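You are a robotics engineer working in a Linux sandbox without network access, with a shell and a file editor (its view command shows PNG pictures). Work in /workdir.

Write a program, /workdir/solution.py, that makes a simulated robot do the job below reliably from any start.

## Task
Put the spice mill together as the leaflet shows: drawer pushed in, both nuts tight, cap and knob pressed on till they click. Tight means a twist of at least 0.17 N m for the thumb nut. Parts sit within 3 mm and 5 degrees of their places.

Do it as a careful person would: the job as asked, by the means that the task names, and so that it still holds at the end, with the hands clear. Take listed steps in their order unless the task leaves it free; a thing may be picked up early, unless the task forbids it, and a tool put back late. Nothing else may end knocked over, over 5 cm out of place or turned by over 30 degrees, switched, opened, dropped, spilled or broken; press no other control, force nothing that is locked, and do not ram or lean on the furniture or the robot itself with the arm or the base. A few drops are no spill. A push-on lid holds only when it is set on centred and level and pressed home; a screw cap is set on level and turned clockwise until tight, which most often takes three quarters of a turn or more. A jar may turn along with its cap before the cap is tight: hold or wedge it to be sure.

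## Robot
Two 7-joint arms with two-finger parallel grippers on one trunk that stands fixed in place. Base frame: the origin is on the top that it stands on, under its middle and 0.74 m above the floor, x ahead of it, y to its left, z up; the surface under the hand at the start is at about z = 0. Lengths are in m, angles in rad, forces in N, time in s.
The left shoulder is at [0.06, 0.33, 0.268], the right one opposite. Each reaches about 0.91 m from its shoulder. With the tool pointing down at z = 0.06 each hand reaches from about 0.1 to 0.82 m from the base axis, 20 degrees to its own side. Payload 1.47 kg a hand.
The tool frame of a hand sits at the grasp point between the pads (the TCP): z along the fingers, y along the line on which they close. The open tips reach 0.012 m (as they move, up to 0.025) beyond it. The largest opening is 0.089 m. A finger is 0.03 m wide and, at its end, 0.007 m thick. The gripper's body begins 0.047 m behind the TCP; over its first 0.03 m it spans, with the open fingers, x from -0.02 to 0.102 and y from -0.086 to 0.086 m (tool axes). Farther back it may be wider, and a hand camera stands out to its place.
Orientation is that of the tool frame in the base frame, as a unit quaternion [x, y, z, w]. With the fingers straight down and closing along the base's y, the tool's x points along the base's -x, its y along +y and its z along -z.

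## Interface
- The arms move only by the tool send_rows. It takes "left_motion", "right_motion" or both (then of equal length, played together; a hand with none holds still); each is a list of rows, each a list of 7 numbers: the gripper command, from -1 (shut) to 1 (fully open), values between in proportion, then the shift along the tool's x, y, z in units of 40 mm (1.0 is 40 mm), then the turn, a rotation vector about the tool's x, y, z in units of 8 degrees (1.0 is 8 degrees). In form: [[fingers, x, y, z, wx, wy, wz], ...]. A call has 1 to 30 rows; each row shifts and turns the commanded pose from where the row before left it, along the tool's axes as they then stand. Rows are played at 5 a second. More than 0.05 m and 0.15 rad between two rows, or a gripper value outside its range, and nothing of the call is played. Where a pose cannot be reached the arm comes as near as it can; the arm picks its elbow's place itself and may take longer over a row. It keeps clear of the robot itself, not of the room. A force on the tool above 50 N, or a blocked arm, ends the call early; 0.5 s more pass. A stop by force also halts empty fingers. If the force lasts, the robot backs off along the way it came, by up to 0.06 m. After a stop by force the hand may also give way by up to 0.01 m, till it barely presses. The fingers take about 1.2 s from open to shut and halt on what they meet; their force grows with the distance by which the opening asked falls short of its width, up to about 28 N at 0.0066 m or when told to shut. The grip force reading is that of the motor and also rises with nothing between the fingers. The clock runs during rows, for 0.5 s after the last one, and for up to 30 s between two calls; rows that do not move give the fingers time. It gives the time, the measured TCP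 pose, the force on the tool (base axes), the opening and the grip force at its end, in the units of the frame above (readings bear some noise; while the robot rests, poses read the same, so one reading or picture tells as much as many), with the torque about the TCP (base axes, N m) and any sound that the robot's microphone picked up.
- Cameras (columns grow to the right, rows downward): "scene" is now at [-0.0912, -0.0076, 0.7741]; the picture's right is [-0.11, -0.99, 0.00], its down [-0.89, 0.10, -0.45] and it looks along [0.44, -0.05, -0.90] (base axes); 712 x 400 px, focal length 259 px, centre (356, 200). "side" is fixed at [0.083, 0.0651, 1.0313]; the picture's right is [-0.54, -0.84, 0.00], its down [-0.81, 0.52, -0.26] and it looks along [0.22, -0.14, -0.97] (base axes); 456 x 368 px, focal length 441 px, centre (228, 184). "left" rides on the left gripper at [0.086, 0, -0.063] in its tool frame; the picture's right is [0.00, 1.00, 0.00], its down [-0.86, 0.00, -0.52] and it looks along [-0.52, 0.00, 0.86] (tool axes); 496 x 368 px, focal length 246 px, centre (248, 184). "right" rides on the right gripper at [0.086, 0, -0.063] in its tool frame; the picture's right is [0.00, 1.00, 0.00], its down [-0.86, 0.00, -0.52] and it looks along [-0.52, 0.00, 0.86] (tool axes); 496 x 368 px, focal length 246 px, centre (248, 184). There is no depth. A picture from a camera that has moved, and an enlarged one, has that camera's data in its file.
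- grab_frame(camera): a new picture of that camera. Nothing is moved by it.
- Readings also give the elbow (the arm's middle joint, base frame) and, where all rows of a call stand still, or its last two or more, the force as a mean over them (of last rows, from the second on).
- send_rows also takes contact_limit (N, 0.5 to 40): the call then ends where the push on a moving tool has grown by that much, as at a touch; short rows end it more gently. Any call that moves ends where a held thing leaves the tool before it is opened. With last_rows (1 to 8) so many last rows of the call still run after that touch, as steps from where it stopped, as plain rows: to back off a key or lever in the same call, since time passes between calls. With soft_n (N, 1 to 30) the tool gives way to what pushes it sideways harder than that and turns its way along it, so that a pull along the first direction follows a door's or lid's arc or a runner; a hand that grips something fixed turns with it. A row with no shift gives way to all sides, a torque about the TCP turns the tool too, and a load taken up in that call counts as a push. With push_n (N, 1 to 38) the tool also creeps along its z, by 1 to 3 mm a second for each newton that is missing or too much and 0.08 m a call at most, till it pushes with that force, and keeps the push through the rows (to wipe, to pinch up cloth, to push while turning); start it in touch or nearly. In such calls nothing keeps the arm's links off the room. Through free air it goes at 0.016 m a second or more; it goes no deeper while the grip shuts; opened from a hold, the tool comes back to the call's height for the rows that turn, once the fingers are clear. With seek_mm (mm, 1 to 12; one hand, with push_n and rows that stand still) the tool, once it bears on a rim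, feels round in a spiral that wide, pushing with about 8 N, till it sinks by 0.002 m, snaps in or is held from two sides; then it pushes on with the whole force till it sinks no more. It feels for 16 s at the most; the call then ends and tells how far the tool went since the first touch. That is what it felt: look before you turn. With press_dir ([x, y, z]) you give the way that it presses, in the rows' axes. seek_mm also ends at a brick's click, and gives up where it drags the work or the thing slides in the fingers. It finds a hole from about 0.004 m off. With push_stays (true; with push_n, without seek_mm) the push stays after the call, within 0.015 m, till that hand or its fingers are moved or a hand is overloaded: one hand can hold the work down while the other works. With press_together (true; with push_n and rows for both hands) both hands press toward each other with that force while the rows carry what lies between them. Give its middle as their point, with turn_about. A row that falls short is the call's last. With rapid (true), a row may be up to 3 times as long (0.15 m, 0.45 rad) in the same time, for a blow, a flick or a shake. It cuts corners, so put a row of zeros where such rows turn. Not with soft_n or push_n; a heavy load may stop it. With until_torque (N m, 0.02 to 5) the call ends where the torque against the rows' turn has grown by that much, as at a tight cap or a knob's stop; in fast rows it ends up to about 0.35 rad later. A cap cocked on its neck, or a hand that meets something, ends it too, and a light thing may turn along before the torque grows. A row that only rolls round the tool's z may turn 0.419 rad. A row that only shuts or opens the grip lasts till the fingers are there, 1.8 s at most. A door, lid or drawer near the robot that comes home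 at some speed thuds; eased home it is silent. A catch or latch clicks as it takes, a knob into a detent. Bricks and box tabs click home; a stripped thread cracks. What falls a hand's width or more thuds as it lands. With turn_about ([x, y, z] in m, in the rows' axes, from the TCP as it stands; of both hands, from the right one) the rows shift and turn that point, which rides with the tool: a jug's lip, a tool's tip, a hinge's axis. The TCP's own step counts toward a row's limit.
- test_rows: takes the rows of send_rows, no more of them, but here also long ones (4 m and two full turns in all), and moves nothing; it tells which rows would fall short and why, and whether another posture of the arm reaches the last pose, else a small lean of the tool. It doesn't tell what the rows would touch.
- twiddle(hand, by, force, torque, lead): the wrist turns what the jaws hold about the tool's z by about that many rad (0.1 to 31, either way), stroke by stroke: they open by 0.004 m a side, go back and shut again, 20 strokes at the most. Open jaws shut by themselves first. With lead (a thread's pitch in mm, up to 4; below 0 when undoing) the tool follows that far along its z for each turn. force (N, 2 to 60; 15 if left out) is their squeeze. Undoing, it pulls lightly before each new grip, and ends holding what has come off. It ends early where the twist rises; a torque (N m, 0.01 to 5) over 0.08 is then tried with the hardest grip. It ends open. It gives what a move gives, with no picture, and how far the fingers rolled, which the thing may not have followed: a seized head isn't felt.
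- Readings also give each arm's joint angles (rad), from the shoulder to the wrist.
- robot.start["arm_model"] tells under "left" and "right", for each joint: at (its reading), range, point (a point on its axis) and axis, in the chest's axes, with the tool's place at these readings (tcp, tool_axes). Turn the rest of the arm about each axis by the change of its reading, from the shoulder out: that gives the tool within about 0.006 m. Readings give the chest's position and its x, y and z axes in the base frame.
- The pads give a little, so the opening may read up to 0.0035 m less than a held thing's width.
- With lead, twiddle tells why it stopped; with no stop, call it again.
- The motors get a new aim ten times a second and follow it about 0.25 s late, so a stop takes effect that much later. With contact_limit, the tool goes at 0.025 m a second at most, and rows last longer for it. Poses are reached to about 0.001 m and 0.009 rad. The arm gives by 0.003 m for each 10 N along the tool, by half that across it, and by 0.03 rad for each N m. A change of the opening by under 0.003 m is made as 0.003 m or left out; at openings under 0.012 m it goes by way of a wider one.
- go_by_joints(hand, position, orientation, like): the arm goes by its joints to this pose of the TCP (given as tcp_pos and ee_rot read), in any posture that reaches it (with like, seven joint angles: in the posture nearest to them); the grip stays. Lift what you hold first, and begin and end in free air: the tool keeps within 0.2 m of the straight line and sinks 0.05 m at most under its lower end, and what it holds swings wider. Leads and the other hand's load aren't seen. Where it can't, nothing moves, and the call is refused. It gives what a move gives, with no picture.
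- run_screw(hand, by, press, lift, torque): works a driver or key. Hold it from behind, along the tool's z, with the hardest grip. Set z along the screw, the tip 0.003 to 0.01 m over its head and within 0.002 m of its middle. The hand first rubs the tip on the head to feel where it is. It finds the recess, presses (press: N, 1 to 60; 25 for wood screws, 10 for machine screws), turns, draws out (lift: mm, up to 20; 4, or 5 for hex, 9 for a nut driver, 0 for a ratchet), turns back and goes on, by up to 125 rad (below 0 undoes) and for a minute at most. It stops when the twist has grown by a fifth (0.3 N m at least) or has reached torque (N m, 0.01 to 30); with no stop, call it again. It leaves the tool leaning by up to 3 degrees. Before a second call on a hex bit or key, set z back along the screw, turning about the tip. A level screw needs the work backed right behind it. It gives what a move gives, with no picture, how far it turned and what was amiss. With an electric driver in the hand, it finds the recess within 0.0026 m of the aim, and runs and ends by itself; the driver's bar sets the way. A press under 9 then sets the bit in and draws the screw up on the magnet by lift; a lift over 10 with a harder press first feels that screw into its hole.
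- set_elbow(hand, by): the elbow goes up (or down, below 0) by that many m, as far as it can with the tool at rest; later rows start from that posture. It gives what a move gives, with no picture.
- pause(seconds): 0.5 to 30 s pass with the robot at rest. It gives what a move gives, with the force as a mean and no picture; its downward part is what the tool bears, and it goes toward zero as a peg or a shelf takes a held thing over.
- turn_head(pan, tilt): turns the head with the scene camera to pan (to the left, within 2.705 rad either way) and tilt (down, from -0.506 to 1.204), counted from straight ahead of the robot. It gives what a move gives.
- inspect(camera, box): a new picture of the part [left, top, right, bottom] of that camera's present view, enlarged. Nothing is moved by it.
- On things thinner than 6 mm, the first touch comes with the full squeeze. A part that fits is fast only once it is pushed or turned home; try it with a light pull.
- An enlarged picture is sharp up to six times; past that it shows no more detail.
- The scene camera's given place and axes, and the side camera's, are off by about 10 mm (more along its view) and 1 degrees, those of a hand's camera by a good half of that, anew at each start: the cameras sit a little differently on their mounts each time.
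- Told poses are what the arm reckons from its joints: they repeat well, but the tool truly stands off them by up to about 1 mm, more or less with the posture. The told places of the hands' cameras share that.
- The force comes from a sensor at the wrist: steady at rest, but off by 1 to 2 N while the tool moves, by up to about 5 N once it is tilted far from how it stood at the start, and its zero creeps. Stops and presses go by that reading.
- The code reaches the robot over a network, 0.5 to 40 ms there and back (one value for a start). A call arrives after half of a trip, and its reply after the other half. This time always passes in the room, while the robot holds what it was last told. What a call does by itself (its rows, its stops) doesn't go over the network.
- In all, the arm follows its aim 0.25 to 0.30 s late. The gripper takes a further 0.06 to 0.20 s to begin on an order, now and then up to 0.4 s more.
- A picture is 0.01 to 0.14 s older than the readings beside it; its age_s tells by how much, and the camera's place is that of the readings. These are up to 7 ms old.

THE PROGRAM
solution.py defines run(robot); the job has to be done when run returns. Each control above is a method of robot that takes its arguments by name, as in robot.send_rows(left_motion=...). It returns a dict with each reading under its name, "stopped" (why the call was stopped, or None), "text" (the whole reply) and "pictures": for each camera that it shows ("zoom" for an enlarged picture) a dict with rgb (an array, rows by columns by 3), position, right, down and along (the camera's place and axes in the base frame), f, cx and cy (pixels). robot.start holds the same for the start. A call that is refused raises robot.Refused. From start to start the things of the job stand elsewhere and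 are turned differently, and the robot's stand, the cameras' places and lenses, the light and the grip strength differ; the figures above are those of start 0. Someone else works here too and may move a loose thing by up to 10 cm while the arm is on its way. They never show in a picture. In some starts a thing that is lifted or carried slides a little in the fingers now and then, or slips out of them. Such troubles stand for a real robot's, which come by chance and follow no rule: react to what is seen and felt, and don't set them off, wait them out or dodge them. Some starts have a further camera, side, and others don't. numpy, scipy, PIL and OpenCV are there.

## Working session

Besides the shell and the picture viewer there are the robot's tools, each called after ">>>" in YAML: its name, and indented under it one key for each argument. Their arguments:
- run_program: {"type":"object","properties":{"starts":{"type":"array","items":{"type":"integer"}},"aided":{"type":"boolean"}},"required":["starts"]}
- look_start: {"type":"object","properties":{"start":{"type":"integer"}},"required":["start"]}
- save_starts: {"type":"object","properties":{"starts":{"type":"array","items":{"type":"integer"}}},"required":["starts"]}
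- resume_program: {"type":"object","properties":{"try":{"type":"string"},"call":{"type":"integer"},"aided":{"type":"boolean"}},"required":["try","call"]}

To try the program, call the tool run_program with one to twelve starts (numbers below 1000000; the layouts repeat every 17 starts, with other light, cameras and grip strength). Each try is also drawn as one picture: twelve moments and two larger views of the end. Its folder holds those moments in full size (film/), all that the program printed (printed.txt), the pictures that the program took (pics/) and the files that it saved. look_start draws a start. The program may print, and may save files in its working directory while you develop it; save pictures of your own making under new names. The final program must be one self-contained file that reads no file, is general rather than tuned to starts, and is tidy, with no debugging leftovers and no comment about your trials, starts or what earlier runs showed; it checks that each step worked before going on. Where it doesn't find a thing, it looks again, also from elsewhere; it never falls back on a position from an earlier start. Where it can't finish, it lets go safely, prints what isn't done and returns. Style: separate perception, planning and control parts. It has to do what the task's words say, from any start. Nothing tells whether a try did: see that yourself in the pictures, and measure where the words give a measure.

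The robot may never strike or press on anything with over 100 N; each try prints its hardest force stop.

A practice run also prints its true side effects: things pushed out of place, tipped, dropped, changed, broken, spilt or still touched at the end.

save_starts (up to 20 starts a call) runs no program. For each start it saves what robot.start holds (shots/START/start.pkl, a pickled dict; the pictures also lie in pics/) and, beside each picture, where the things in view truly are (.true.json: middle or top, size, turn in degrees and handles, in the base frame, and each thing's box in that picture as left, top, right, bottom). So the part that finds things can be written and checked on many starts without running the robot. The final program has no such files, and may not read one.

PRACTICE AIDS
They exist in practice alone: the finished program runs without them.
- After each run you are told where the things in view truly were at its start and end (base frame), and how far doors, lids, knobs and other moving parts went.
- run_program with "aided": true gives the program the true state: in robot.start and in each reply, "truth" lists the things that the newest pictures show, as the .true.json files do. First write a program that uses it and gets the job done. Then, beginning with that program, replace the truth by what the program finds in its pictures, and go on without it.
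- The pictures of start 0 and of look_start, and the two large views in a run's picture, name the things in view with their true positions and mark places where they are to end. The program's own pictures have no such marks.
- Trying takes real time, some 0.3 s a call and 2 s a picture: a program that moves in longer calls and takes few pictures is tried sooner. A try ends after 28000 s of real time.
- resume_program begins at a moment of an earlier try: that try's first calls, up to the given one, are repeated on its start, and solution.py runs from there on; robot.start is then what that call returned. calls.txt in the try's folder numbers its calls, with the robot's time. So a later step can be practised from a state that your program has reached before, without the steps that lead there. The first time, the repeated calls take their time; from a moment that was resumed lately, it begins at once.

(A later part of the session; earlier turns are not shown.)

```bash
cd /workdir; ls; wc -l src/*.py; ls dev; cat src/0_head.py src/a_geometry.py src/b_models.py
```

```text
dev
pics
runs
shots
solution.py
src
start0
    11 src/0_head.py
   263 src/a_geometry.py
   266 src/b_models.py
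   178 src/c_views.py
   275 src/d_finding.py
   104 src/e_survey.py
    76 src/k_kinematics.py
    75 src/l_room.py
    70 src/m_grasps.py
   362 src/n_planner.py
   147 src/o_control.py
   129 src/p_mover.py
   176 src/q_lookout.py
   334 src/r_job.py
  2466 total
a.txt
b.txt
base0.py
base1.py
boot
boot.pkl
boot.py
build.py
col.pkl
col.py
colS.pkl
common.py
corr.pkl
corr_007_start0.pkl
corr_007_start17.pkl
dims.py
e1.py
e10.py
e11.py
e2.py
e3.py
e4.py
e5.py
e6.py
e7.py
e8.py
e9.py
ed.py
exp1.py
exp2.py
exp3.py
exp4.py
exp5.py
exp6.py
fitcase.py
fitdims.py
fitfing.py
fitparts.py
hand0.py
hooks.py
maps.py
mk.sh
mont.py
p.prof
par.sh
plan.py
surv.py
t.py
t2.py
vis.py
why.py
"""Put the spice mill together as its leaflet shows."""
import copy
import functools
import itertools

import cv2
import numpy as np
from scipy.linalg import block_diag
from scipy.ndimage import gaussian_filter
from scipy.spatial import cKDTree
from scipy.spatial.transform import Rotation
# ======================================================================================
# Geometry: rotations, poses and meshes
# ======================================================================================
MM = 0.001
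DEG = np.pi / 180
EX, EY, EZ = np.eye(3)
CUBE = np.array(list(itertools.product((-1, 1), repeat=3)))


def norm(v):
    return float(np.sqrt(np.dot(v, v)))


def unit(v):
    return np.asarray(v, float) / max(norm(v), 1e-12)


def units(vectors):
    return vectors / np.maximum(np.linalg.norm(vectors, axis=-1, keepdims=True), 1e-12)


def dots(a, b):
    return np.einsum("...i,...i->...", a, b)


def cross(a, b):
    return a[..., [1, 2, 0]] * b[..., [2, 0, 1]] - a[..., [2, 0, 1]] * b[..., [1, 2, 0]]


def wrap(angle, period=2 * np.pi):
    return (angle + period / 2) % period - period / 2


def heading(angle):
    return np.array([np.cos(angle), np.sin(angle), 0.0])


def azimuth(v):
    return float(np.arctan2(v[1], v[0]))


def turn(vector):
    """Rotation matrix of a rotation vector."""
    return cv2.Rodrigues(np.asarray(vector, float))[0]


def turn_vector(matrix):
    return Rotation.from_matrix(matrix).as_rotvec()


def orthonormal(matrix):
    u, _, v = np.linalg.svd(matrix)
    return u @ v


def turn_between(a, b):
    """The least rotation that takes the direction a to the direction b."""
    a, b = unit(a), unit(b)
    axis = np.cross(a, b)
    if norm(axis) < 1e-9:
        return np.eye(3) if a @ b > 0 else turn(np.pi * unit(np.cross(a, [0.3, 0.8, 0.5])))
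    return turn(unit(axis) * np.arctan2(norm(axis), a @ b))


class Pose:
    """A frame: its origin p and its axes, the columns of R."""

    def __init__(self, p=(0, 0, 0), R=None):
        self.p = np.array(p, float)
        self.R = np.eye(3) if R is None else np.array(R, float)

    def __mul__(self, other):
        return Pose(self.p + self.R @ other.p, self.R @ other.R)

    def __call__(self, points):
        return np.asarray(points, float) @ self.R.T + self.p

    def inverse(self):
        return Pose(-self.p @ self.R, self.R.T)

    def local(self, points):
        return (np.asarray(points, float) - self.p) @ self.R

    def shifted(self, by):
        return Pose(self.p + by, self.R)

    def raised(self, by):
        return Pose(self.p + by * EZ, self.R)

    def turned(self, vector, about=None):
        """Turned by a rotation vector in base axes, about its origin or a given point."""
        R = turn(vector)
        about = self.p if about is None else np.asarray(about, float)
        return Pose(about + R @ (self.p - about), R @ self.R)

    def stepped(self, step):
        return Pose(self.p + step[:3], turn(step[3:6]) @ self.R)

    def step_to(self, other):
        return np.r_[other.p - self.p, turn_vector(other.R @ self.R.T)]

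    def toward(self, other, share):
        return self.stepped(self.step_to(other) * share)

    @property
    def yaw(self):
        return azimuth(self.R[:, 0])

    @property
    def tilt(self):
        return float(np.arccos(np.clip(self.R[2, 2], -1, 1)))


def level(p, yaw=0.0):
    return Pose(p, turn(yaw * EZ))


def lathe(profile, material, at=(0, 0, 0), axis=EZ, sides=32):
    """A solid of revolution; the (r, z) profile, in mm, runs counter-clockwise."""
    angles = np.arange(sides) * 2 * np.pi / sides
    points, rings, faces, materials = [], [], [], []
    for r, z in profile:
        count = sides if r > 0 else 1
        rings.append(len(points) + np.arange(sides) % count)
        points += [(r * np.cos(a), r * np.sin(a), z) for a in angles[:count]]
    for k in range(len(profile)):
        low, high = rings[k], rings[(k + 1) % len(profile)]
        for i in range(sides):
            j = (i + 1) % sides
            for face in ((low[i], low[j], high[j]), (low[i], high[j], high[i])):
                if len(set(face)) == 3:
                    faces.append(face)
                    materials.append(material)
    return (np.array(points) @ turn_between(EZ, axis).T + at) * MM, faces, materials


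def prism(outline, low, high, material):
    """An upright prism over a convex counter-clockwise outline, in mm."""
    n = len(outline)
    points = [(x, y, z) for z in (low, high) for x, y in outline]
    faces = [(0, i + 1, i) for i in range(1, n - 1)] + [(n, n + i, n + i + 1) for i in range(1, n - 1)]
    for i in range(n):
        j = (i + 1) % n
        faces += [(i, j, n + j), (i, n + j, n + i)]
    return np.array(points, float) * MM, faces, [material] * len(faces)


def rounded(xs, ys, radius):
    """The outline of a rectangle with round corners."""
    (x0, x1), (y0, y1) = (np.sort(ends) + [radius, -radius] for ends in (xs, ys))
    return [corner + radius * heading((k + step / 3) * np.pi / 2)[:2]
            for k, corner in enumerate([(x1, y1), (x0, y1), (x0, y0), (x1, y0)]) for step in range(4)]


def squared(solid, radius, half_x, half_y):
    """A lathed solid with its circles of the given radius drawn out to rectangles, in mm."""
    points, faces, materials = solid
    ring = np.isclose(np.hypot(points[:, 0], points[:, 1]), radius * MM)
    points[ring, :2] *= np.array([half_x, half_y]) * MM / np.abs(points[ring, :2]).max(1, keepdims=True)
    return points, faces, materials


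def block(xs, ys, zs, material):
    (x0, x1), (y0, y1) = sorted(xs), sorted(ys)
    return prism([(x0, y0), (x1, y0), (x1, y1), (x0, y1)], *zs, material)


def cylinder(radius, low, high, material, at=(0, 0, 0), bore=0.0, axis=EZ, sides=32):
    return lathe([(bore, low), (radius, low), (radius, high), (bore, high)], material, at, axis, sides)


class Mesh:
    """Solids joined to one body, with the edges and the surface points that pictures show of it."""

    def __init__(self, *solids):
        starts = np.cumsum([0] + [len(s[0]) for s in solids])
        self.points = np.vstack([s[0] for s in solids])
        self.faces = np.vstack([np.array(s[1]) + k for s, k in zip(solids, starts)])
        self.materials = np.concatenate([s[2] for s in solids])
        corners = self.points[self.faces]
        normals = cross(corners[:, 1] - corners[:, 0], corners[:, 2] - corners[:, 0])
        self.areas = np.linalg.norm(normals, axis=1) / 2
        self.normals = normals / np.maximum(2 * self.areas, 1e-15)[:, None]
        self.offsets = dots(self.normals, corners[:, 0])
        ends = np.sort(np.stack([self.faces, np.roll(self.faces, -1, 1)], -1).reshape(-1, 2), 1)
        order = np.lexsort(ends.T)
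        self.edges, self.beside = ends[order[::2]], order.reshape(-1, 2) // 3
        self.creases = dots(*self.normals[self.beside.T]) < np.cos(33 * DEG)
        self.middle = (self.points.min(0) + self.points.max(0)) / 2
        self.corners = self.middle + CUBE * (self.points.max(0) - self.middle)
        self.radius = float(np.linalg.norm(self.points - self.middle, axis=1).max())

    def cloud(self):
        """Points on the creases and the surface, close enough together to stand for the body."""
        spacing = max(4 * MM, self.radius / 20)
        creases = [np.linspace(a, b, int(norm(b - a) / spacing) + 2) for a, b in self.points[self.edges[self.creases]]]
        points = np.vstack([self.points, *creases, self.surface(int(self.areas.sum() / spacing ** 2) + 1)[0]])
        return points[np.sort(np.unique(np.rint(points / spacing * 3), axis=0, return_index=True)[1])]

    def facing(self, eye):
        return self.normals @ eye > self.offsets

    def cast(self, eye, rays):
        """How far each unit ray from the eye runs till it meets this body, and the material there."""
        lengths, materials = np.full(len(rays), np.inf), np.full(len(rays), -1)
        ahead = self.middle - eye
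        near = np.flatnonzero(ahead @ ahead - np.maximum(rays @ ahead, 0) ** 2 < self.radius ** 2
                              if norm(ahead) > self.radius else np.ones(len(rays)))
        front = np.flatnonzero(self.facing(eye)) if len(near) else []
        if len(front) == 0:
            return lengths, materials
        a, b, c = (self.points[self.faces[front]] - eye).transpose(1, 0, 2)
        walls = [cross(*pair).T.astype(np.float32) for pair in ((a, b), (b, c), (c, a))]
        for start in range(0, len(near), 1000):
            some = near[start:start + 1000]
            chosen = rays[some].astype(np.float32)
            ray, face = np.nonzero((chosen @ walls[0] <= 0) & (chosen @ walls[1] <= 0) & (chosen @ walls[2] <= 0))
            normals = self.normals[front[face]]
            run = dots(normals, a[face]) / np.minimum(dots(normals, rays[some[ray]]), -1e-9)
            order = np.argsort(-run)
            lengths[some[ray[order]]] = run[order]
            materials[some[ray[order]]] = self.materials[front[face[order]]]
        return lengths, materials

    def shows(self, eye, points):
        """Which of the points this body leaves in sight of the eye."""
        lengths = np.linalg.norm(points - eye, axis=1)
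        return self.cast(eye, (points - eye) / lengths[:, None])[0] > lengths - 0.4 * MM

    def outline(self, eye, count):
        """Points spread over the edges seen from the eye, their tangents and the length each stands for."""
        front = self.facing(eye)[self.beside]
        rim = front[:, 0] != front[:, 1]
        chosen = np.flatnonzero(rim | (self.creases & front[:, 0]))
        a, b = self.points[self.edges[chosen].T]
        ray = (a + b) / 2 - eye
        seen = np.linalg.norm(cross(b - a, ray), axis=1) / np.linalg.norm(ray, axis=1)
        total = np.cumsum(seen)
        marks = (np.arange(count) + 0.5) * total[-1] / count
        k = np.searchsorted(total, marks)
        share = 1 - (total[k] - marks) / seen[k]
        points = a[k] + (b - a)[k] * share[:, None]
        shown = self.shows(eye, points)
        self.last = (chosen[k][shown], share[shown])  # DEV
        weights = np.where(rim[chosen[k]], 1.0, 0.5) * total[-1] / count
        return points[shown], (b - a)[k][shown], weights[shown]

    def surface(self, count, areas=None):
        """Points spread evenly over the surface, and the faces that they lie on."""
        total = np.cumsum(self.areas if areas is None else areas)
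        face = np.searchsorted(total, (np.arange(count) + 0.5) * total[-1] / count)
        s, t = (np.arange(count)[:, None] * [0.7548777, 0.5698403] % 1).T
        s, t = np.where(s + t > 1, 1 - s, s), np.where(s + t > 1, 1 - t, t)
        a, b, c = self.points[self.faces[face]].transpose(1, 0, 2)
        return a + (b - a) * s[:, None] + (c - a) * t[:, None], face

    def patches(self, eye, count):
        """Points spread over the surface seen from the eye, their materials and the area each stands for."""
        areas = self.areas * np.maximum(self.normals @ unit(eye - self.middle), 0)
        points, faces = self.surface(count, areas)
        shown = self.shows(eye, points)
        return points[shown], self.materials[faces[shown]], np.full(shown.sum(), areas.sum() / count)
# ======================================================================================
# Shapes of the things on the table, in mm. Each stands on z = 0 as it does in the mill.
# ======================================================================================
GREEN, BRASS, RED, BEECH, STEEL, WALNUT, PINE, BOARD, PAPER, ROBOT, TABLE = range(11)
BOARD_TOP, CASE_TOP = 12 * MM, 78 * MM


def case_mesh():
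    stud = [(0, 77.9), (2.9, 77.9), (2.9, 90.2), (2.1, 91), (0, 91)]
    return Mesh(block((-80, 80), (-50, 50), (0, 3), GREEN),
                block((-89.6, 89.6), (-59.8, 59.8), (3, 8.9), GREEN),
                block((-82.4, -41.4), (-54.8, 54.8), (10, 68.5), WALNUT),
                block((41.4, 82.4), (-54.8, 54.8), (10, 68.5), WALNUT),
                block((-41.4, 41.4), (-54.8, -46), (48.5, 68.5), WALNUT),
                block((-41.4, 41.4), (46, 54.8), (10, 68.5), WALNUT),
                block((-30, 30), (-55.3, -54.8), (53.8, 64), BRASS),
                squared(cylinder(99, 68.5, 77.9, GREEN, bore=21.35), 99, 87.9, 58.9),
                lathe([(3.9, 51), (13.45, 51), (13.45, 58.2), (4.7, 58.2), (3.9, 57.2)], BRASS),
                *(lathe(stud, STEEL, (x, 0, 0), sides=12) for x in (-74, 74)))


def drawer_mesh():
    side = [(34.8, 0), (40, 0), (40, 88), (36, 96), (34.8, 96)]
    knob = [(0, 0), (3.3, 0), (3.3, 11), (7.1, 11.5), (10.1, 14.5), (10.1, 18.7), (7.1, 22), (0, 22.7)]
    return Mesh(block((-46.5, 46.5), (-7.6, 0), (0, 42), WALNUT),
                prism(side, 0, 33.6, PINE), prism([(-x, y) for x, y in side[::-1]], 0, 33.6, PINE),
                block((-34.8, 34.8), (90.8, 96), (0, 33.6), PINE),
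                block((-34.8, 34.8), (0, 90.8), (0, 4.4), PINE),
                lathe(knob, BRASS, (0, -7.6, 21), -EY, sides=20))


def spindle_mesh():
    body = [(0, 0), (2.5, 0), (3.7, 2), (3.7, 7.4), (17, 7.4), (8.9, 25), (5, 25), (5, 87), (0, 87)]
    return Mesh(lathe(body, STEEL, sides=24), block((-3.5, 3.5), (-3.5, 3.5), (87, 99), STEEL),
                lathe([(0, 99), (3, 99), (3, 108), (2.2, 109), (0, 109)], STEEL, sides=12))


def ring_mesh():
    return Mesh(lathe([(17.5, 0), (20.35, 0), (20.35, 15.8), (27.5, 15.8), (27.5, 24.8), (14.6, 24.8),
                       (12.7, 17)], STEEL))


def hopper_mesh():
    halves = [solid for s in (-1, 1) for solid in (
        block((s * 31, s * 68), (-10.9, 10.9), (0, 5.25), GREEN),
        cylinder(12.6, 0, 5.3, GREEN, (s * 74, 0, 0), bore=3.4, sides=20),
        block((-4.2, 4.2), (s * 10, s * 33), (34, 38.5), GREEN))]
    foot = [(29, 0), (33.8, 0), (33.8, 15.4), (23, 17), (15.9, 17), (15.9, 11), (29, 11)]
    return Mesh(lathe(foot, GREEN), lathe([(15.9, 17), (21, 17), (38.2, 39.8), (34.7, 39.8)], BRASS),
                cylinder(11.3, 34, 51.5, GREEN, bore=5.3, sides=24), *halves)


def nut_mesh():
    return Mesh(lathe([(0, 12), (3.6, 12), (3.6, 0), (7.85, 0), (7.85, 10.2), (11.7, 10.2), (11.7, 21),
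                       (10.5, 22), (0, 22)], BRASS, sides=24))


def wheel_mesh():
    return Mesh(cylinder(16.4, 0, 8, BRASS, bore=6))


def crank_mesh():
    return Mesh(squared(cylinder(11, 0, 11.8, GREEN, bore=1), 1, 3.6, 3.6),
                prism([(7, -6.8), (79, -4.9), (79, 4.9), (7, 6.8)], 0, 5.2, GREEN),
                cylinder(8.9, 0, 5.8, GREEN, (82, 0, 0), sides=24),
                lathe([(0, 5.8), (4, 5.8), (4, 24.5), (3.2, 25.5), (0, 25.5)], STEEL, (82, 0, 0), sides=16))


def cap_mesh():
    return Mesh(lathe([(0, 11), (3.3, 11), (3.6, 0), (10, 0), (10, 16), (0, 16)], RED))


def knob_mesh():
    return Mesh(lathe([(0, 18), (4.2, 18), (4.2, 0), (9.9, 0), (9.9, 19.8), (14.85, 25.2), (14.85, 34.3),
                       (13.3, 37.9), (7, 40), (0, 40)], BEECH))


def board_mesh():
    return Mesh(prism(rounded((-329.3, 329.3), (-139.6, 139.6), 11.5), 1.8, 11.9, BOARD))


def rest_mesh():
    """The wooden rest that is fixed to the board."""
    return Mesh(cylinder(20, 0, 9.7, BEECH, bore=4.4))


def leaflet_mesh():
    """The sheet on its stand, from the middle of its lower edge."""
    points, faces, materials = prism([(0, 0), (193, 0), (193, 265)], -210, 210, PAPER)
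    return Mesh((points[:, [2, 0, 1]], faces, materials))


# The robot's own parts.
WIDEST = 0.0887


def tip_reach(opening):
    """How far the finger tips stand beyond the TCP: they swing on links."""
    link, pivot = 55 * MM, 9 * MM
    return np.sqrt(link ** 2 - (opening / 2 - pivot) ** 2) - 30 * MM


def finger_boxes(opening):
    """Pads, plates and backs of the fingers in the tool's frame, as ranges of x, y and z."""
    y, tip = opening / 2 / MM, tip_reach(opening) / MM
    return [box for s in (-1, 1) for box in (
        ((-14.7, 14.7), (s * y, s * (y + 2)), (tip - 38.4, tip - 1.2)),
        ((-15.6, 15.6), (s * (y + 2), s * (y + 7)), (tip - 40.4, tip - 0.1)),
        ((-7.5, 7.5), (s * (y + 7), s * (y + 13.9)), (tip - 40.4, tip - 10)))]


def finger_mesh(opening):
    plates = [prism(rounded(xs, zs, 2.9), -max(ys), -min(ys), ROBOT) for xs, ys, zs in finger_boxes(opening)]
    mesh = Mesh(*((points @ turn(np.pi / 2 * EX).T, *rest) for points, *rest in plates))
    mesh.creases[:] = False
    return mesh


def mast_mesh():
    return Mesh(cylinder(49, 0, 46, ROBOT, sides=12), block((-90, 58), (-32, 32), (46, 108), ROBOT),
                cylinder(19, 0, 420, ROBOT, (-3, 0, 105), axis=(-0.16, 0, 1), sides=8))


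def pedestal_mesh():
    return Mesh(cylinder(64, 0, 10, ROBOT, sides=16), cylinder(47, 10, 200, ROBOT, sides=12))


class Kind:
    """A kind of thing. Its lump is the ball (middle and radius in mm) that shows best from afar.

    A kind with a floor stands level at that height; the others may lie in any way.
    """

    def __init__(self, name, mesh, lump, radius, is_round=False, floor=None):
        self.name, self.mesh, self.is_round, self.floor, self.tips = name, mesh, is_round, floor, floor is None
        self.lump, self.radius = np.array(lump) * MM, radius * MM


CUTTING_BOARD = Kind("board", board_mesh(), (0, 0, 12), 140, floor=0)
REST = Kind("rest", rest_mesh(), (0, 0, 8), 20, is_round=True, floor=BOARD_TOP)
LEAFLET = Kind("leaflet", leaflet_mesh(), (0, 96, 132), 140, floor=0)
CASE = Kind("case", case_mesh(), (0, 0, 70), 60, floor=BOARD_TOP)
DRAWER = Kind("drawer", drawer_mesh(), (0, 44, 20), 42)
SPINDLE = Kind("spindle", spindle_mesh(), (0, 0, 15), 14, is_round=True)
RING = Kind("burr ring", ring_mesh(), (0, 0, 16), 24, is_round=True)
HOPPER = Kind("hopper", hopper_mesh(), (0, 0, 28), 34)
NUT = Kind("thumb nut", nut_mesh(), (0, 0, 14), 11, is_round=True)
WHEEL = Kind("setting wheel", wheel_mesh(), (0, 0, 4), 15, is_round=True)
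CRANK = Kind("crank", crank_mesh(), (0, 0, 6), 11)
CAP = Kind("cap", cap_mesh(), (0, 0, 8), 10, is_round=True)
KNOB = Kind("knob", knob_mesh(), (0, 0, 28), 14, is_round=True)


class Thing:
    """A mesh at a pose."""

    def __init__(self, mesh, pose, kind=None):
        self.mesh, self.pose, self.kind = mesh, pose, kind

    @classmethod
    def of(cls, kind, pose):
        return cls(kind.mesh, pose, kind)

    @property
    def middle(self):
        return self.pose(self.mesh.middle)

    @property
    def corners(self):
        return self.pose(self.mesh.corners)

    @property
    def cloud(self):
        return self.pose(self.mesh.cloud)


def met_behind(eye, points, things):
    """For the rays from the eye to the points: how far behind them a thing is met, and its material."""
    rays = units(points - eye)
    lengths, materials = np.full(len(rays), np.inf), np.full(len(rays), -1)
    for thing in things:
        met, material = thing.mesh.cast(thing.pose.local(eye), rays @ thing.pose.R)
        materials[met < lengths] = material[met < lengths]
        lengths = np.minimum(lengths, met)
    return lengths - np.linalg.norm(points - eye, axis=1), materials


def ground(points, things):
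    """The height of what bears loose things under each point."""
    height = np.zeros(np.shape(points)[:-1])
    for thing in things:
        if thing.kind in (CUTTING_BOARD, REST, CASE):
            x, y = np.moveaxis((points[..., :2] - thing.pose.p[:2]) @ thing.pose.R[:2, :2], -1, 0)
            half_x, half_y, top = thing.mesh.corners.max(0)
            over = np.hypot(x, y) < half_x if thing.kind.is_round else (abs(x) < half_x) & (abs(y) < half_y)
            height = np.maximum(height, over * (thing.kind.floor + min(top, CASE_TOP)))
    return height


class Seat:
    """The place of a part in the case's frame, and the way by which it comes in from free air; in mm.

    A part that has to be pushed, turned or pressed home is first set on short of its place.
    """

    def __init__(self, kind, place, way, short=(0, 0, 0), yaws=(0.0,)):
        self.kind, self.place, self.way, self.short = kind, *(np.array(v) * MM for v in (place, way, short))
        self.yaws = np.arange(24) * 15 * DEG if kind.is_round else yaws


# In the leaflet's order.
SEATS = [Seat(DRAWER, (0, -54.7, 9.5), (0, -108, 1.5), (0, -45, 1.5)),
         Seat(SPINDLE, (0, 0, 51), (0, 0, 35)),
         Seat(RING, (0, 0, 62), (0, 0, 106)),
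         Seat(HOPPER, (0, 0, 78), (0, 0, 90), yaws=(0.0, np.pi)),
         Seat(NUT, (-74, 0, 83.7), (0, 0, 16), (0, 0, 6.6)),
         Seat(NUT, (74, 0, 83.7), (0, 0, 16), (0, 0, 6.6)),
         Seat(WHEEL, (0, 0, 129.5), (0, 0, 38)),
         Seat(CRANK, (0, 0, 137.5), (0, 0, 30)),
         Seat(CAP, (0, 0, 149.5), (0, 0, 18), (0, 0, 2.3)),
         Seat(KNOB, (82, 0, 143.3), (0, 0, 28), (0, 0, 3.5))]
CRANK_PIN, SPINDLE_SQUARE = np.array([82, 0, 5.8]) * MM, np.array([0, 0, 93]) * MM


class Scene:
    """Where everything is believed to be."""

    def __init__(self):
        self.fixed = [Thing(mast_mesh(), Pose())] + [Thing(pedestal_mesh(), Pose((0.06, y, 0))) for y in (0.33, -0.33)]
        self.mill, self.loose = [], []

    @property
    def case(self):
        return self.mill[0]

    @property
    def things(self):
        return self.fixed + self.mill + self.loose

    def without(self, *things):
        return [thing for thing in self.things if thing not in things]

    def first(self, kind):
        return next(thing for thing in self.things if thing.kind is kind)

    def on_spindle(self, pose):
        """The pose, shifted sideways to the head of the spindle."""
        return pose.shifted((self.first(SPINDLE).pose(SPINDLE_SQUARE) - pose.p) * [1, 1, 0])

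    def place_of(self, seat):
        """Where a part belongs, as the part that takes it stands now."""
        if seat.kind is KNOB:
            return self.first(CRANK).pose * Pose(CRANK_PIN)
        pose = self.case.pose * Pose(seat.place)
        return self.on_spindle(pose) if seat.kind in (WHEEL, CRANK, CAP) else pose

    def whole_mill(self):
        """The case with the parts on it, as one thing."""
        solids = [(self.case.pose.local(t.pose(t.mesh.points)), t.mesh.faces, t.mesh.materials) for t in self.mill]
        kind = Kind("mill", Mesh(*solids), CASE.lump / MM, CASE.radius / MM, floor=CASE.floor)
        return Thing.of(kind, self.case.pose)

    def move_mill(self, pose):
        motion = pose * self.case.pose.inverse()
        for thing in self.mill:
            thing.pose = motion * thing.pose
```

```bash
cd /workdir; cat src/o_control.py src/p_mover.py
```

```text
# ======================================================================================
# Control: the robot's hands and head
# ======================================================================================
class Setback(Exception):
    """Something went wrong that a new try may mend."""


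def plain(values):
    return [float(value) for value in values]


class Hand:
    """One arm. Its aim is the commanded pose of the tool; its load is a thing in the tool's frame."""

    def __init__(self, rig, side, chain, start):
        self.rig, self.side, self.chain, self.camera = rig, side, chain, Camera(0.005, 0.01)
        self.read(start)
        self.aim, self.asked, self.load, self.width = self.pose, WIDEST, None, 0.0
        self.stance = self.source = None
        self.lens = View.of(self.camera, [[start["pictures"][side]]], [])
        self.mount = self.pose.inverse() * self.lens.told

    def read(self, reply):
        if self.side + "_tcp_pos" in reply:
            position, quaternion, self.force, self.torque, self.joints, opening = (
                np.array(reply[f"{self.side}_{name}"], float)
                for name in ("tcp_pos", "ee_rot", "force", "moment", "joint angles", "opening"))
            self.pose, self.opening = Pose(position, Rotation.from_quat(quaternion).as_matrix()), float(opening)

    @property
    def held(self):
        return Thing.of(self.load.kind, self.pose * self.load.pose)

    def holds(self, width):
        """Whether the shut fingers stand as they would on something of this width."""
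        return max(width - 5 * MM, 0.6 * MM) < self.opening < width + 3.5 * MM

    def finish(self, reply, goal):
        """Take note of how a move ended; returns why it was stopped, if it was."""
        self.aim = self.pose if reply["stopped"] else goal
        if self.load and self.opening < max(0.6 * self.width - 3 * MM, 0.6 * MM):
            lost, self.load = self.load, None
            raise Setback(f"the {lost.kind.name} slipped out of the fingers")
        return reply["stopped"]

    def play(self, poses, **options):
        """Send the tool through the poses, one row each."""
        for first in range(0, len(poses), 30):
            some = poses[first:first + 30]
            rows = [plain([2 * self.asked / WIDEST - 1, *a.local(b.p) / 0.04, *turn_vector(a.R.T @ b.R) / (8 * DEG)])
                    for a, b in zip([self.aim, *some], some)]
            if stopped := self.finish(self.rig.call("send_rows", **{self.side + "_motion": rows}, **options), some[-1]):
                return stopped
        return None

    def line(self, goal, step, angle=0.12):
        way = self.aim.step_to(goal)
        count = int(max(norm(way[:3]) / step, norm(way[3:]) / angle)) + 1
        return [self.aim.stepped(way * (k + 1) / count) for k in range(count)]

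    def goal_for(self, target):
        """The aim that brings the tool to the target, given how it stands off its aim now."""
        return target.stepped(self.pose.step_to(self.aim))

    def follow(self, poses):
        if stopped := self.play(poses):
            raise Setback(stopped)

    def move(self, target, step=25 * MM):
        self.follow(self.line(self.goal_for(target), step))

    def nudge(self, by, step=25 * MM):
        self.follow(self.line(self.aim.shifted(by), step))

    def feel(self, target, limit=3.0, step=2 * MM):
        """Go toward the target till something is touched; tells whether it was."""
        return bool(self.play(self.line(self.goal_for(target), step), contact_limit=limit))

    def roll(self, angle, step=0.4, **options):
        """Turn the tool about its own axis."""
        count = int(abs(angle) / step) + 1
        return self.play([self.aim * level((0, 0, 0), angle * (k + 1) / count) for k in range(count)], **options)

    def swing(self, target, joints):
        reply = self.rig.call("go_by_joints", hand=self.side, position=plain(target.p),
                              orientation=plain(Rotation.from_matrix(target.R).as_quat()), like=plain(joints))
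        if stopped := self.finish(reply, target):
            raise Setback(stopped)

    def set_opening(self, opening):
        if opening != self.asked:
            self.asked, self.load = min(opening, WIDEST), None
            self.play([self.aim] * (3 if opening == 0 else 1))

    def look(self, points, margin):
        """An enlarged view of what lies about the points."""
        self.rig.call("pause", seconds=0.5)
        self.lens.told = self.pose * self.mount
        pixels = self.lens.project((np.reshape(points, (-1, 1, 3)) + CUBE * margin * 0.7).reshape(-1, 3))
        size = np.array(self.lens.rgb.shape[1::-1])
        low, high = np.clip(pixels.min(0), 0, size), np.clip(pixels.max(0), 0, size)
        extent = size * np.clip(((high - low) / size).max(), 1 / 6, 1)
        corner = np.clip((low + high - extent) / 2, 0, size - extent)
        return self.rig.view(self.side, corner, extent)


class Rig:
    """The robot as a whole, and the sounds that it has heard."""

    def __init__(self, robot):
        start = robot.start
        chest = Pose(start["chest position"], orthonormal(np.array(start["chest axes"]).T))
        self.robot, self.sounds, self.head = robot, "", Camera(0.01, 0.017)
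        self.hands = {side: Hand(self, side, Chain(start["arm_model"][side], chest), start) for side in SIDES}
        self.sizes = {name: np.array(picture["rgb"].shape[1::-1]) for name, picture in start["pictures"].items()}

    def call(self, control, **arguments):
        try:
            reply = getattr(self.robot, control)(**arguments)
        except self.robot.Refused as refusal:
            raise Setback(str(refusal)) from None
        for hand in self.hands.values():
            hand.read(reply)
        self.sounds += str(reply.get("heard") or "")
        return reply

    def view(self, name, corner, extent, columns=1, rows=1):
        """What a camera sees, from enlarged pictures of the given extent that are laid side by side."""
        corner, extent = np.rint(corner).astype(int), np.floor(extent).astype(int)
        tiles = [[self.call("inspect", camera=name, box=np.r_[corner + extent * [c, r], corner + extent * [c + 1, r + 1]]
                            .clip(0, np.tile(self.sizes[name], 2)).tolist())["pictures"]["zoom"]
                  for c in range(columns)] for r in range(rows)]
        body = []
        for side, hand in self.hands.items():
            body += [Thing(finger_mesh(hand.opening), hand.pose), *hand.chain.body(hand.joints)[:5]]
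            if side != name:
                body += [empty_hand(hand.opening).body(hand.pose), *hand.chain.body(hand.joints)[5:]]
        return View.of(self.hands[name].camera if name in self.hands else self.head, tiles, body)

    def head_view(self, tilt):
        self.call("turn_head", pan=0.0, tilt=tilt)
        size = self.sizes["scene"]
        return self.view("scene", size * [1 / 8, 1 / 4], size / 4, 3, 2)

    def wide_view(self, side):
        self.call("pause", seconds=0.5)
        return self.view(side, (0, 0), self.sizes[side] / 2, 2, 2)
# ======================================================================================
# Control: going to stances, taking parts up, and working them in
# ======================================================================================
PECKS = [heading(angle)[:2] * radius * MM for radius, count in ((0, 1), (0.7, 5), (1.4, 7), (2.2, 9))
         for angle in radius + np.arange(count) * 2 * np.pi / count]
GIVE = 0.2 * MM  # how far the tool yields to each newton from the side


class Mover:
    """Moves one arm at a time; the other waits at its side."""

    def __init__(self, rig, planner):
        self.rig, self.planner, self.scene = rig, planner, planner.scene

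    def go(self, hand, stance):
        if stance.opening is not None and not hand.load:
            hand.set_opening(min(hand.asked, max(stance.opening, 15 * MM)))
        route = self.planner.route(hand.side, hand.joints, Boxes(hand.opening, hand.load), stance)
        if route is None:
            return False
        up, down, joints = route
        if up:
            hand.nudge(up * EZ)
        hand.swing(stance.start.raised(down), joints)
        if down:
            hand.nudge(-down * EZ, 15 * MM)
        hand.stance = stance
        if stance.opening is not None and not hand.load:
            hand.set_opening(stance.opening)
        return True

    def park(self, hand):
        rest = self.planner.rests[hand.side]
        if norm(hand.pose.step_to(rest.tool)) > 0.03 and not self.go(hand, rest):
            hand.nudge(0.05 * EZ)
            raise Setback("there is no free way to the side")

    def travel(self, stance):
        """Bring a hand to where the way of a stance begins, and return that hand."""
        if not stance:
            raise Setback("there is no room for the hand")
        hand, self.planner.busy = self.rig.hands[stance.side], stance.side
        for other in self.rig.hands.values():
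            if other is not hand:
                self.park(other)
        try:
            if not self.go(hand, stance):
                self.park(hand)
                if not self.go(hand, stance):
                    raise Setback("there is no free way for the arm")
        except Setback:
            self.planner.bar(stance)
            raise
        return hand

    def withdraw(self, hand):
        """Go back along the way of the hand's stance; without a load, let go of whatever is gripped."""
        stance = hand.stance
        if stance and stance.way:
            if not hand.load:
                hand.set_opening(stance.opening)
            corner, start = stance.poses[-2:]
            for goal, leg in ((corner, unit(stance.way[-2])), (start, unit(start.p - corner.p))):
                if (left := (goal.p - hand.pose.p) @ leg) > 2 * MM:
                    hand.nudge(left * leg, 12 * MM)

    def close_in(self, hand, tool):
        """Feel the way from the start of the hand's stance to a tool pose."""
        for goal, step in ((tool.shifted(hand.stance.way[-2]), 5 * MM), (tool, 3.5 * MM)):
            if hand.feel(goal, 4, step) and norm(hand.pose.p - goal.p) > 2 * MM:
                self.planner.bar(hand.stance)
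                raise Setback("the hand met something on its way")

    def grip(self, hand, width):
        hand.set_opening(0)
        if not hand.holds(width):
            raise Setback("the fingers did not shut on the part")

    def pick(self, hand, thing, grasp):
        self.close_in(hand, thing.pose * grasp.pose)
        self.grip(hand, grasp.width)
        self.scene.loose.remove(thing)
        hand.load, hand.width, hand.source = grasp.load(thing.kind), grasp.width, hand.stance
        self.withdraw(hand)

    def release(self, hand, among):
        """Let go of the load, which then counts among the given things, and go straight up from it."""
        thing, stance = hand.held, hand.stance
        among.append(thing)
        hand.set_opening(stance.opening)
        if unit(stance.way[0]) @ EZ < 0.5:
            hand.stance = Stance(hand.side, hand.pose, [0.04 * EZ, 0.08 * EZ], hand.joints, stance.opening)
        self.withdraw(hand)
        return thing

    def put_down(self, stance):
        hand = self.travel(stance)
        if not hand.feel(stance.poses[1], 4, 5 * MM):
            hand.feel(stance.tool, 3, 3 * MM)
        return self.release(hand, self.scene.loose)

    def work_in(self, hand, tool, out, limit=3.0, slack=1.2 * MM, overrun=1.5 * MM):
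        """Feel the load home to a tool pose against the direction out: yield to its guides, peck round on an edge."""
        across = turn_between(EZ, out)[:, :2]
        calm, best, offset = hand.force, np.inf, np.zeros(2)
        for _ in range(40):
            hand.feel(tool.shifted(across @ offset - overrun * out), limit)
            left, aside = (hand.pose.p - tool.p) @ out, (hand.force - calm) @ across
            if left < slack:
                return
            if left < best - MM:
                best, centre, pecks, yields = left, offset, iter(PECKS), 0
            if norm(aside) > 1.2 and yields < 4:
                offset = centre = (hand.pose.p - tool.p) @ across + GIVE * aside
                yields += 1
            elif (peck := next(pecks, None)) is not None:
                offset = centre + peck
            else:
                break
            hand.nudge(1.5 * MM * out)
            hand.feel(tool.shifted(across @ offset + (left + 1.5 * MM) * out), limit)
        raise Setback(f"the {hand.load.kind.name} does not go into its place")

    def come_clear(self):
        """After a setback: back out, and put what is held where it was taken from."""
        for hand in self.rig.hands.values():
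            self.withdraw(hand)
            if hand.load:
                self.put_down(hand.source)
```

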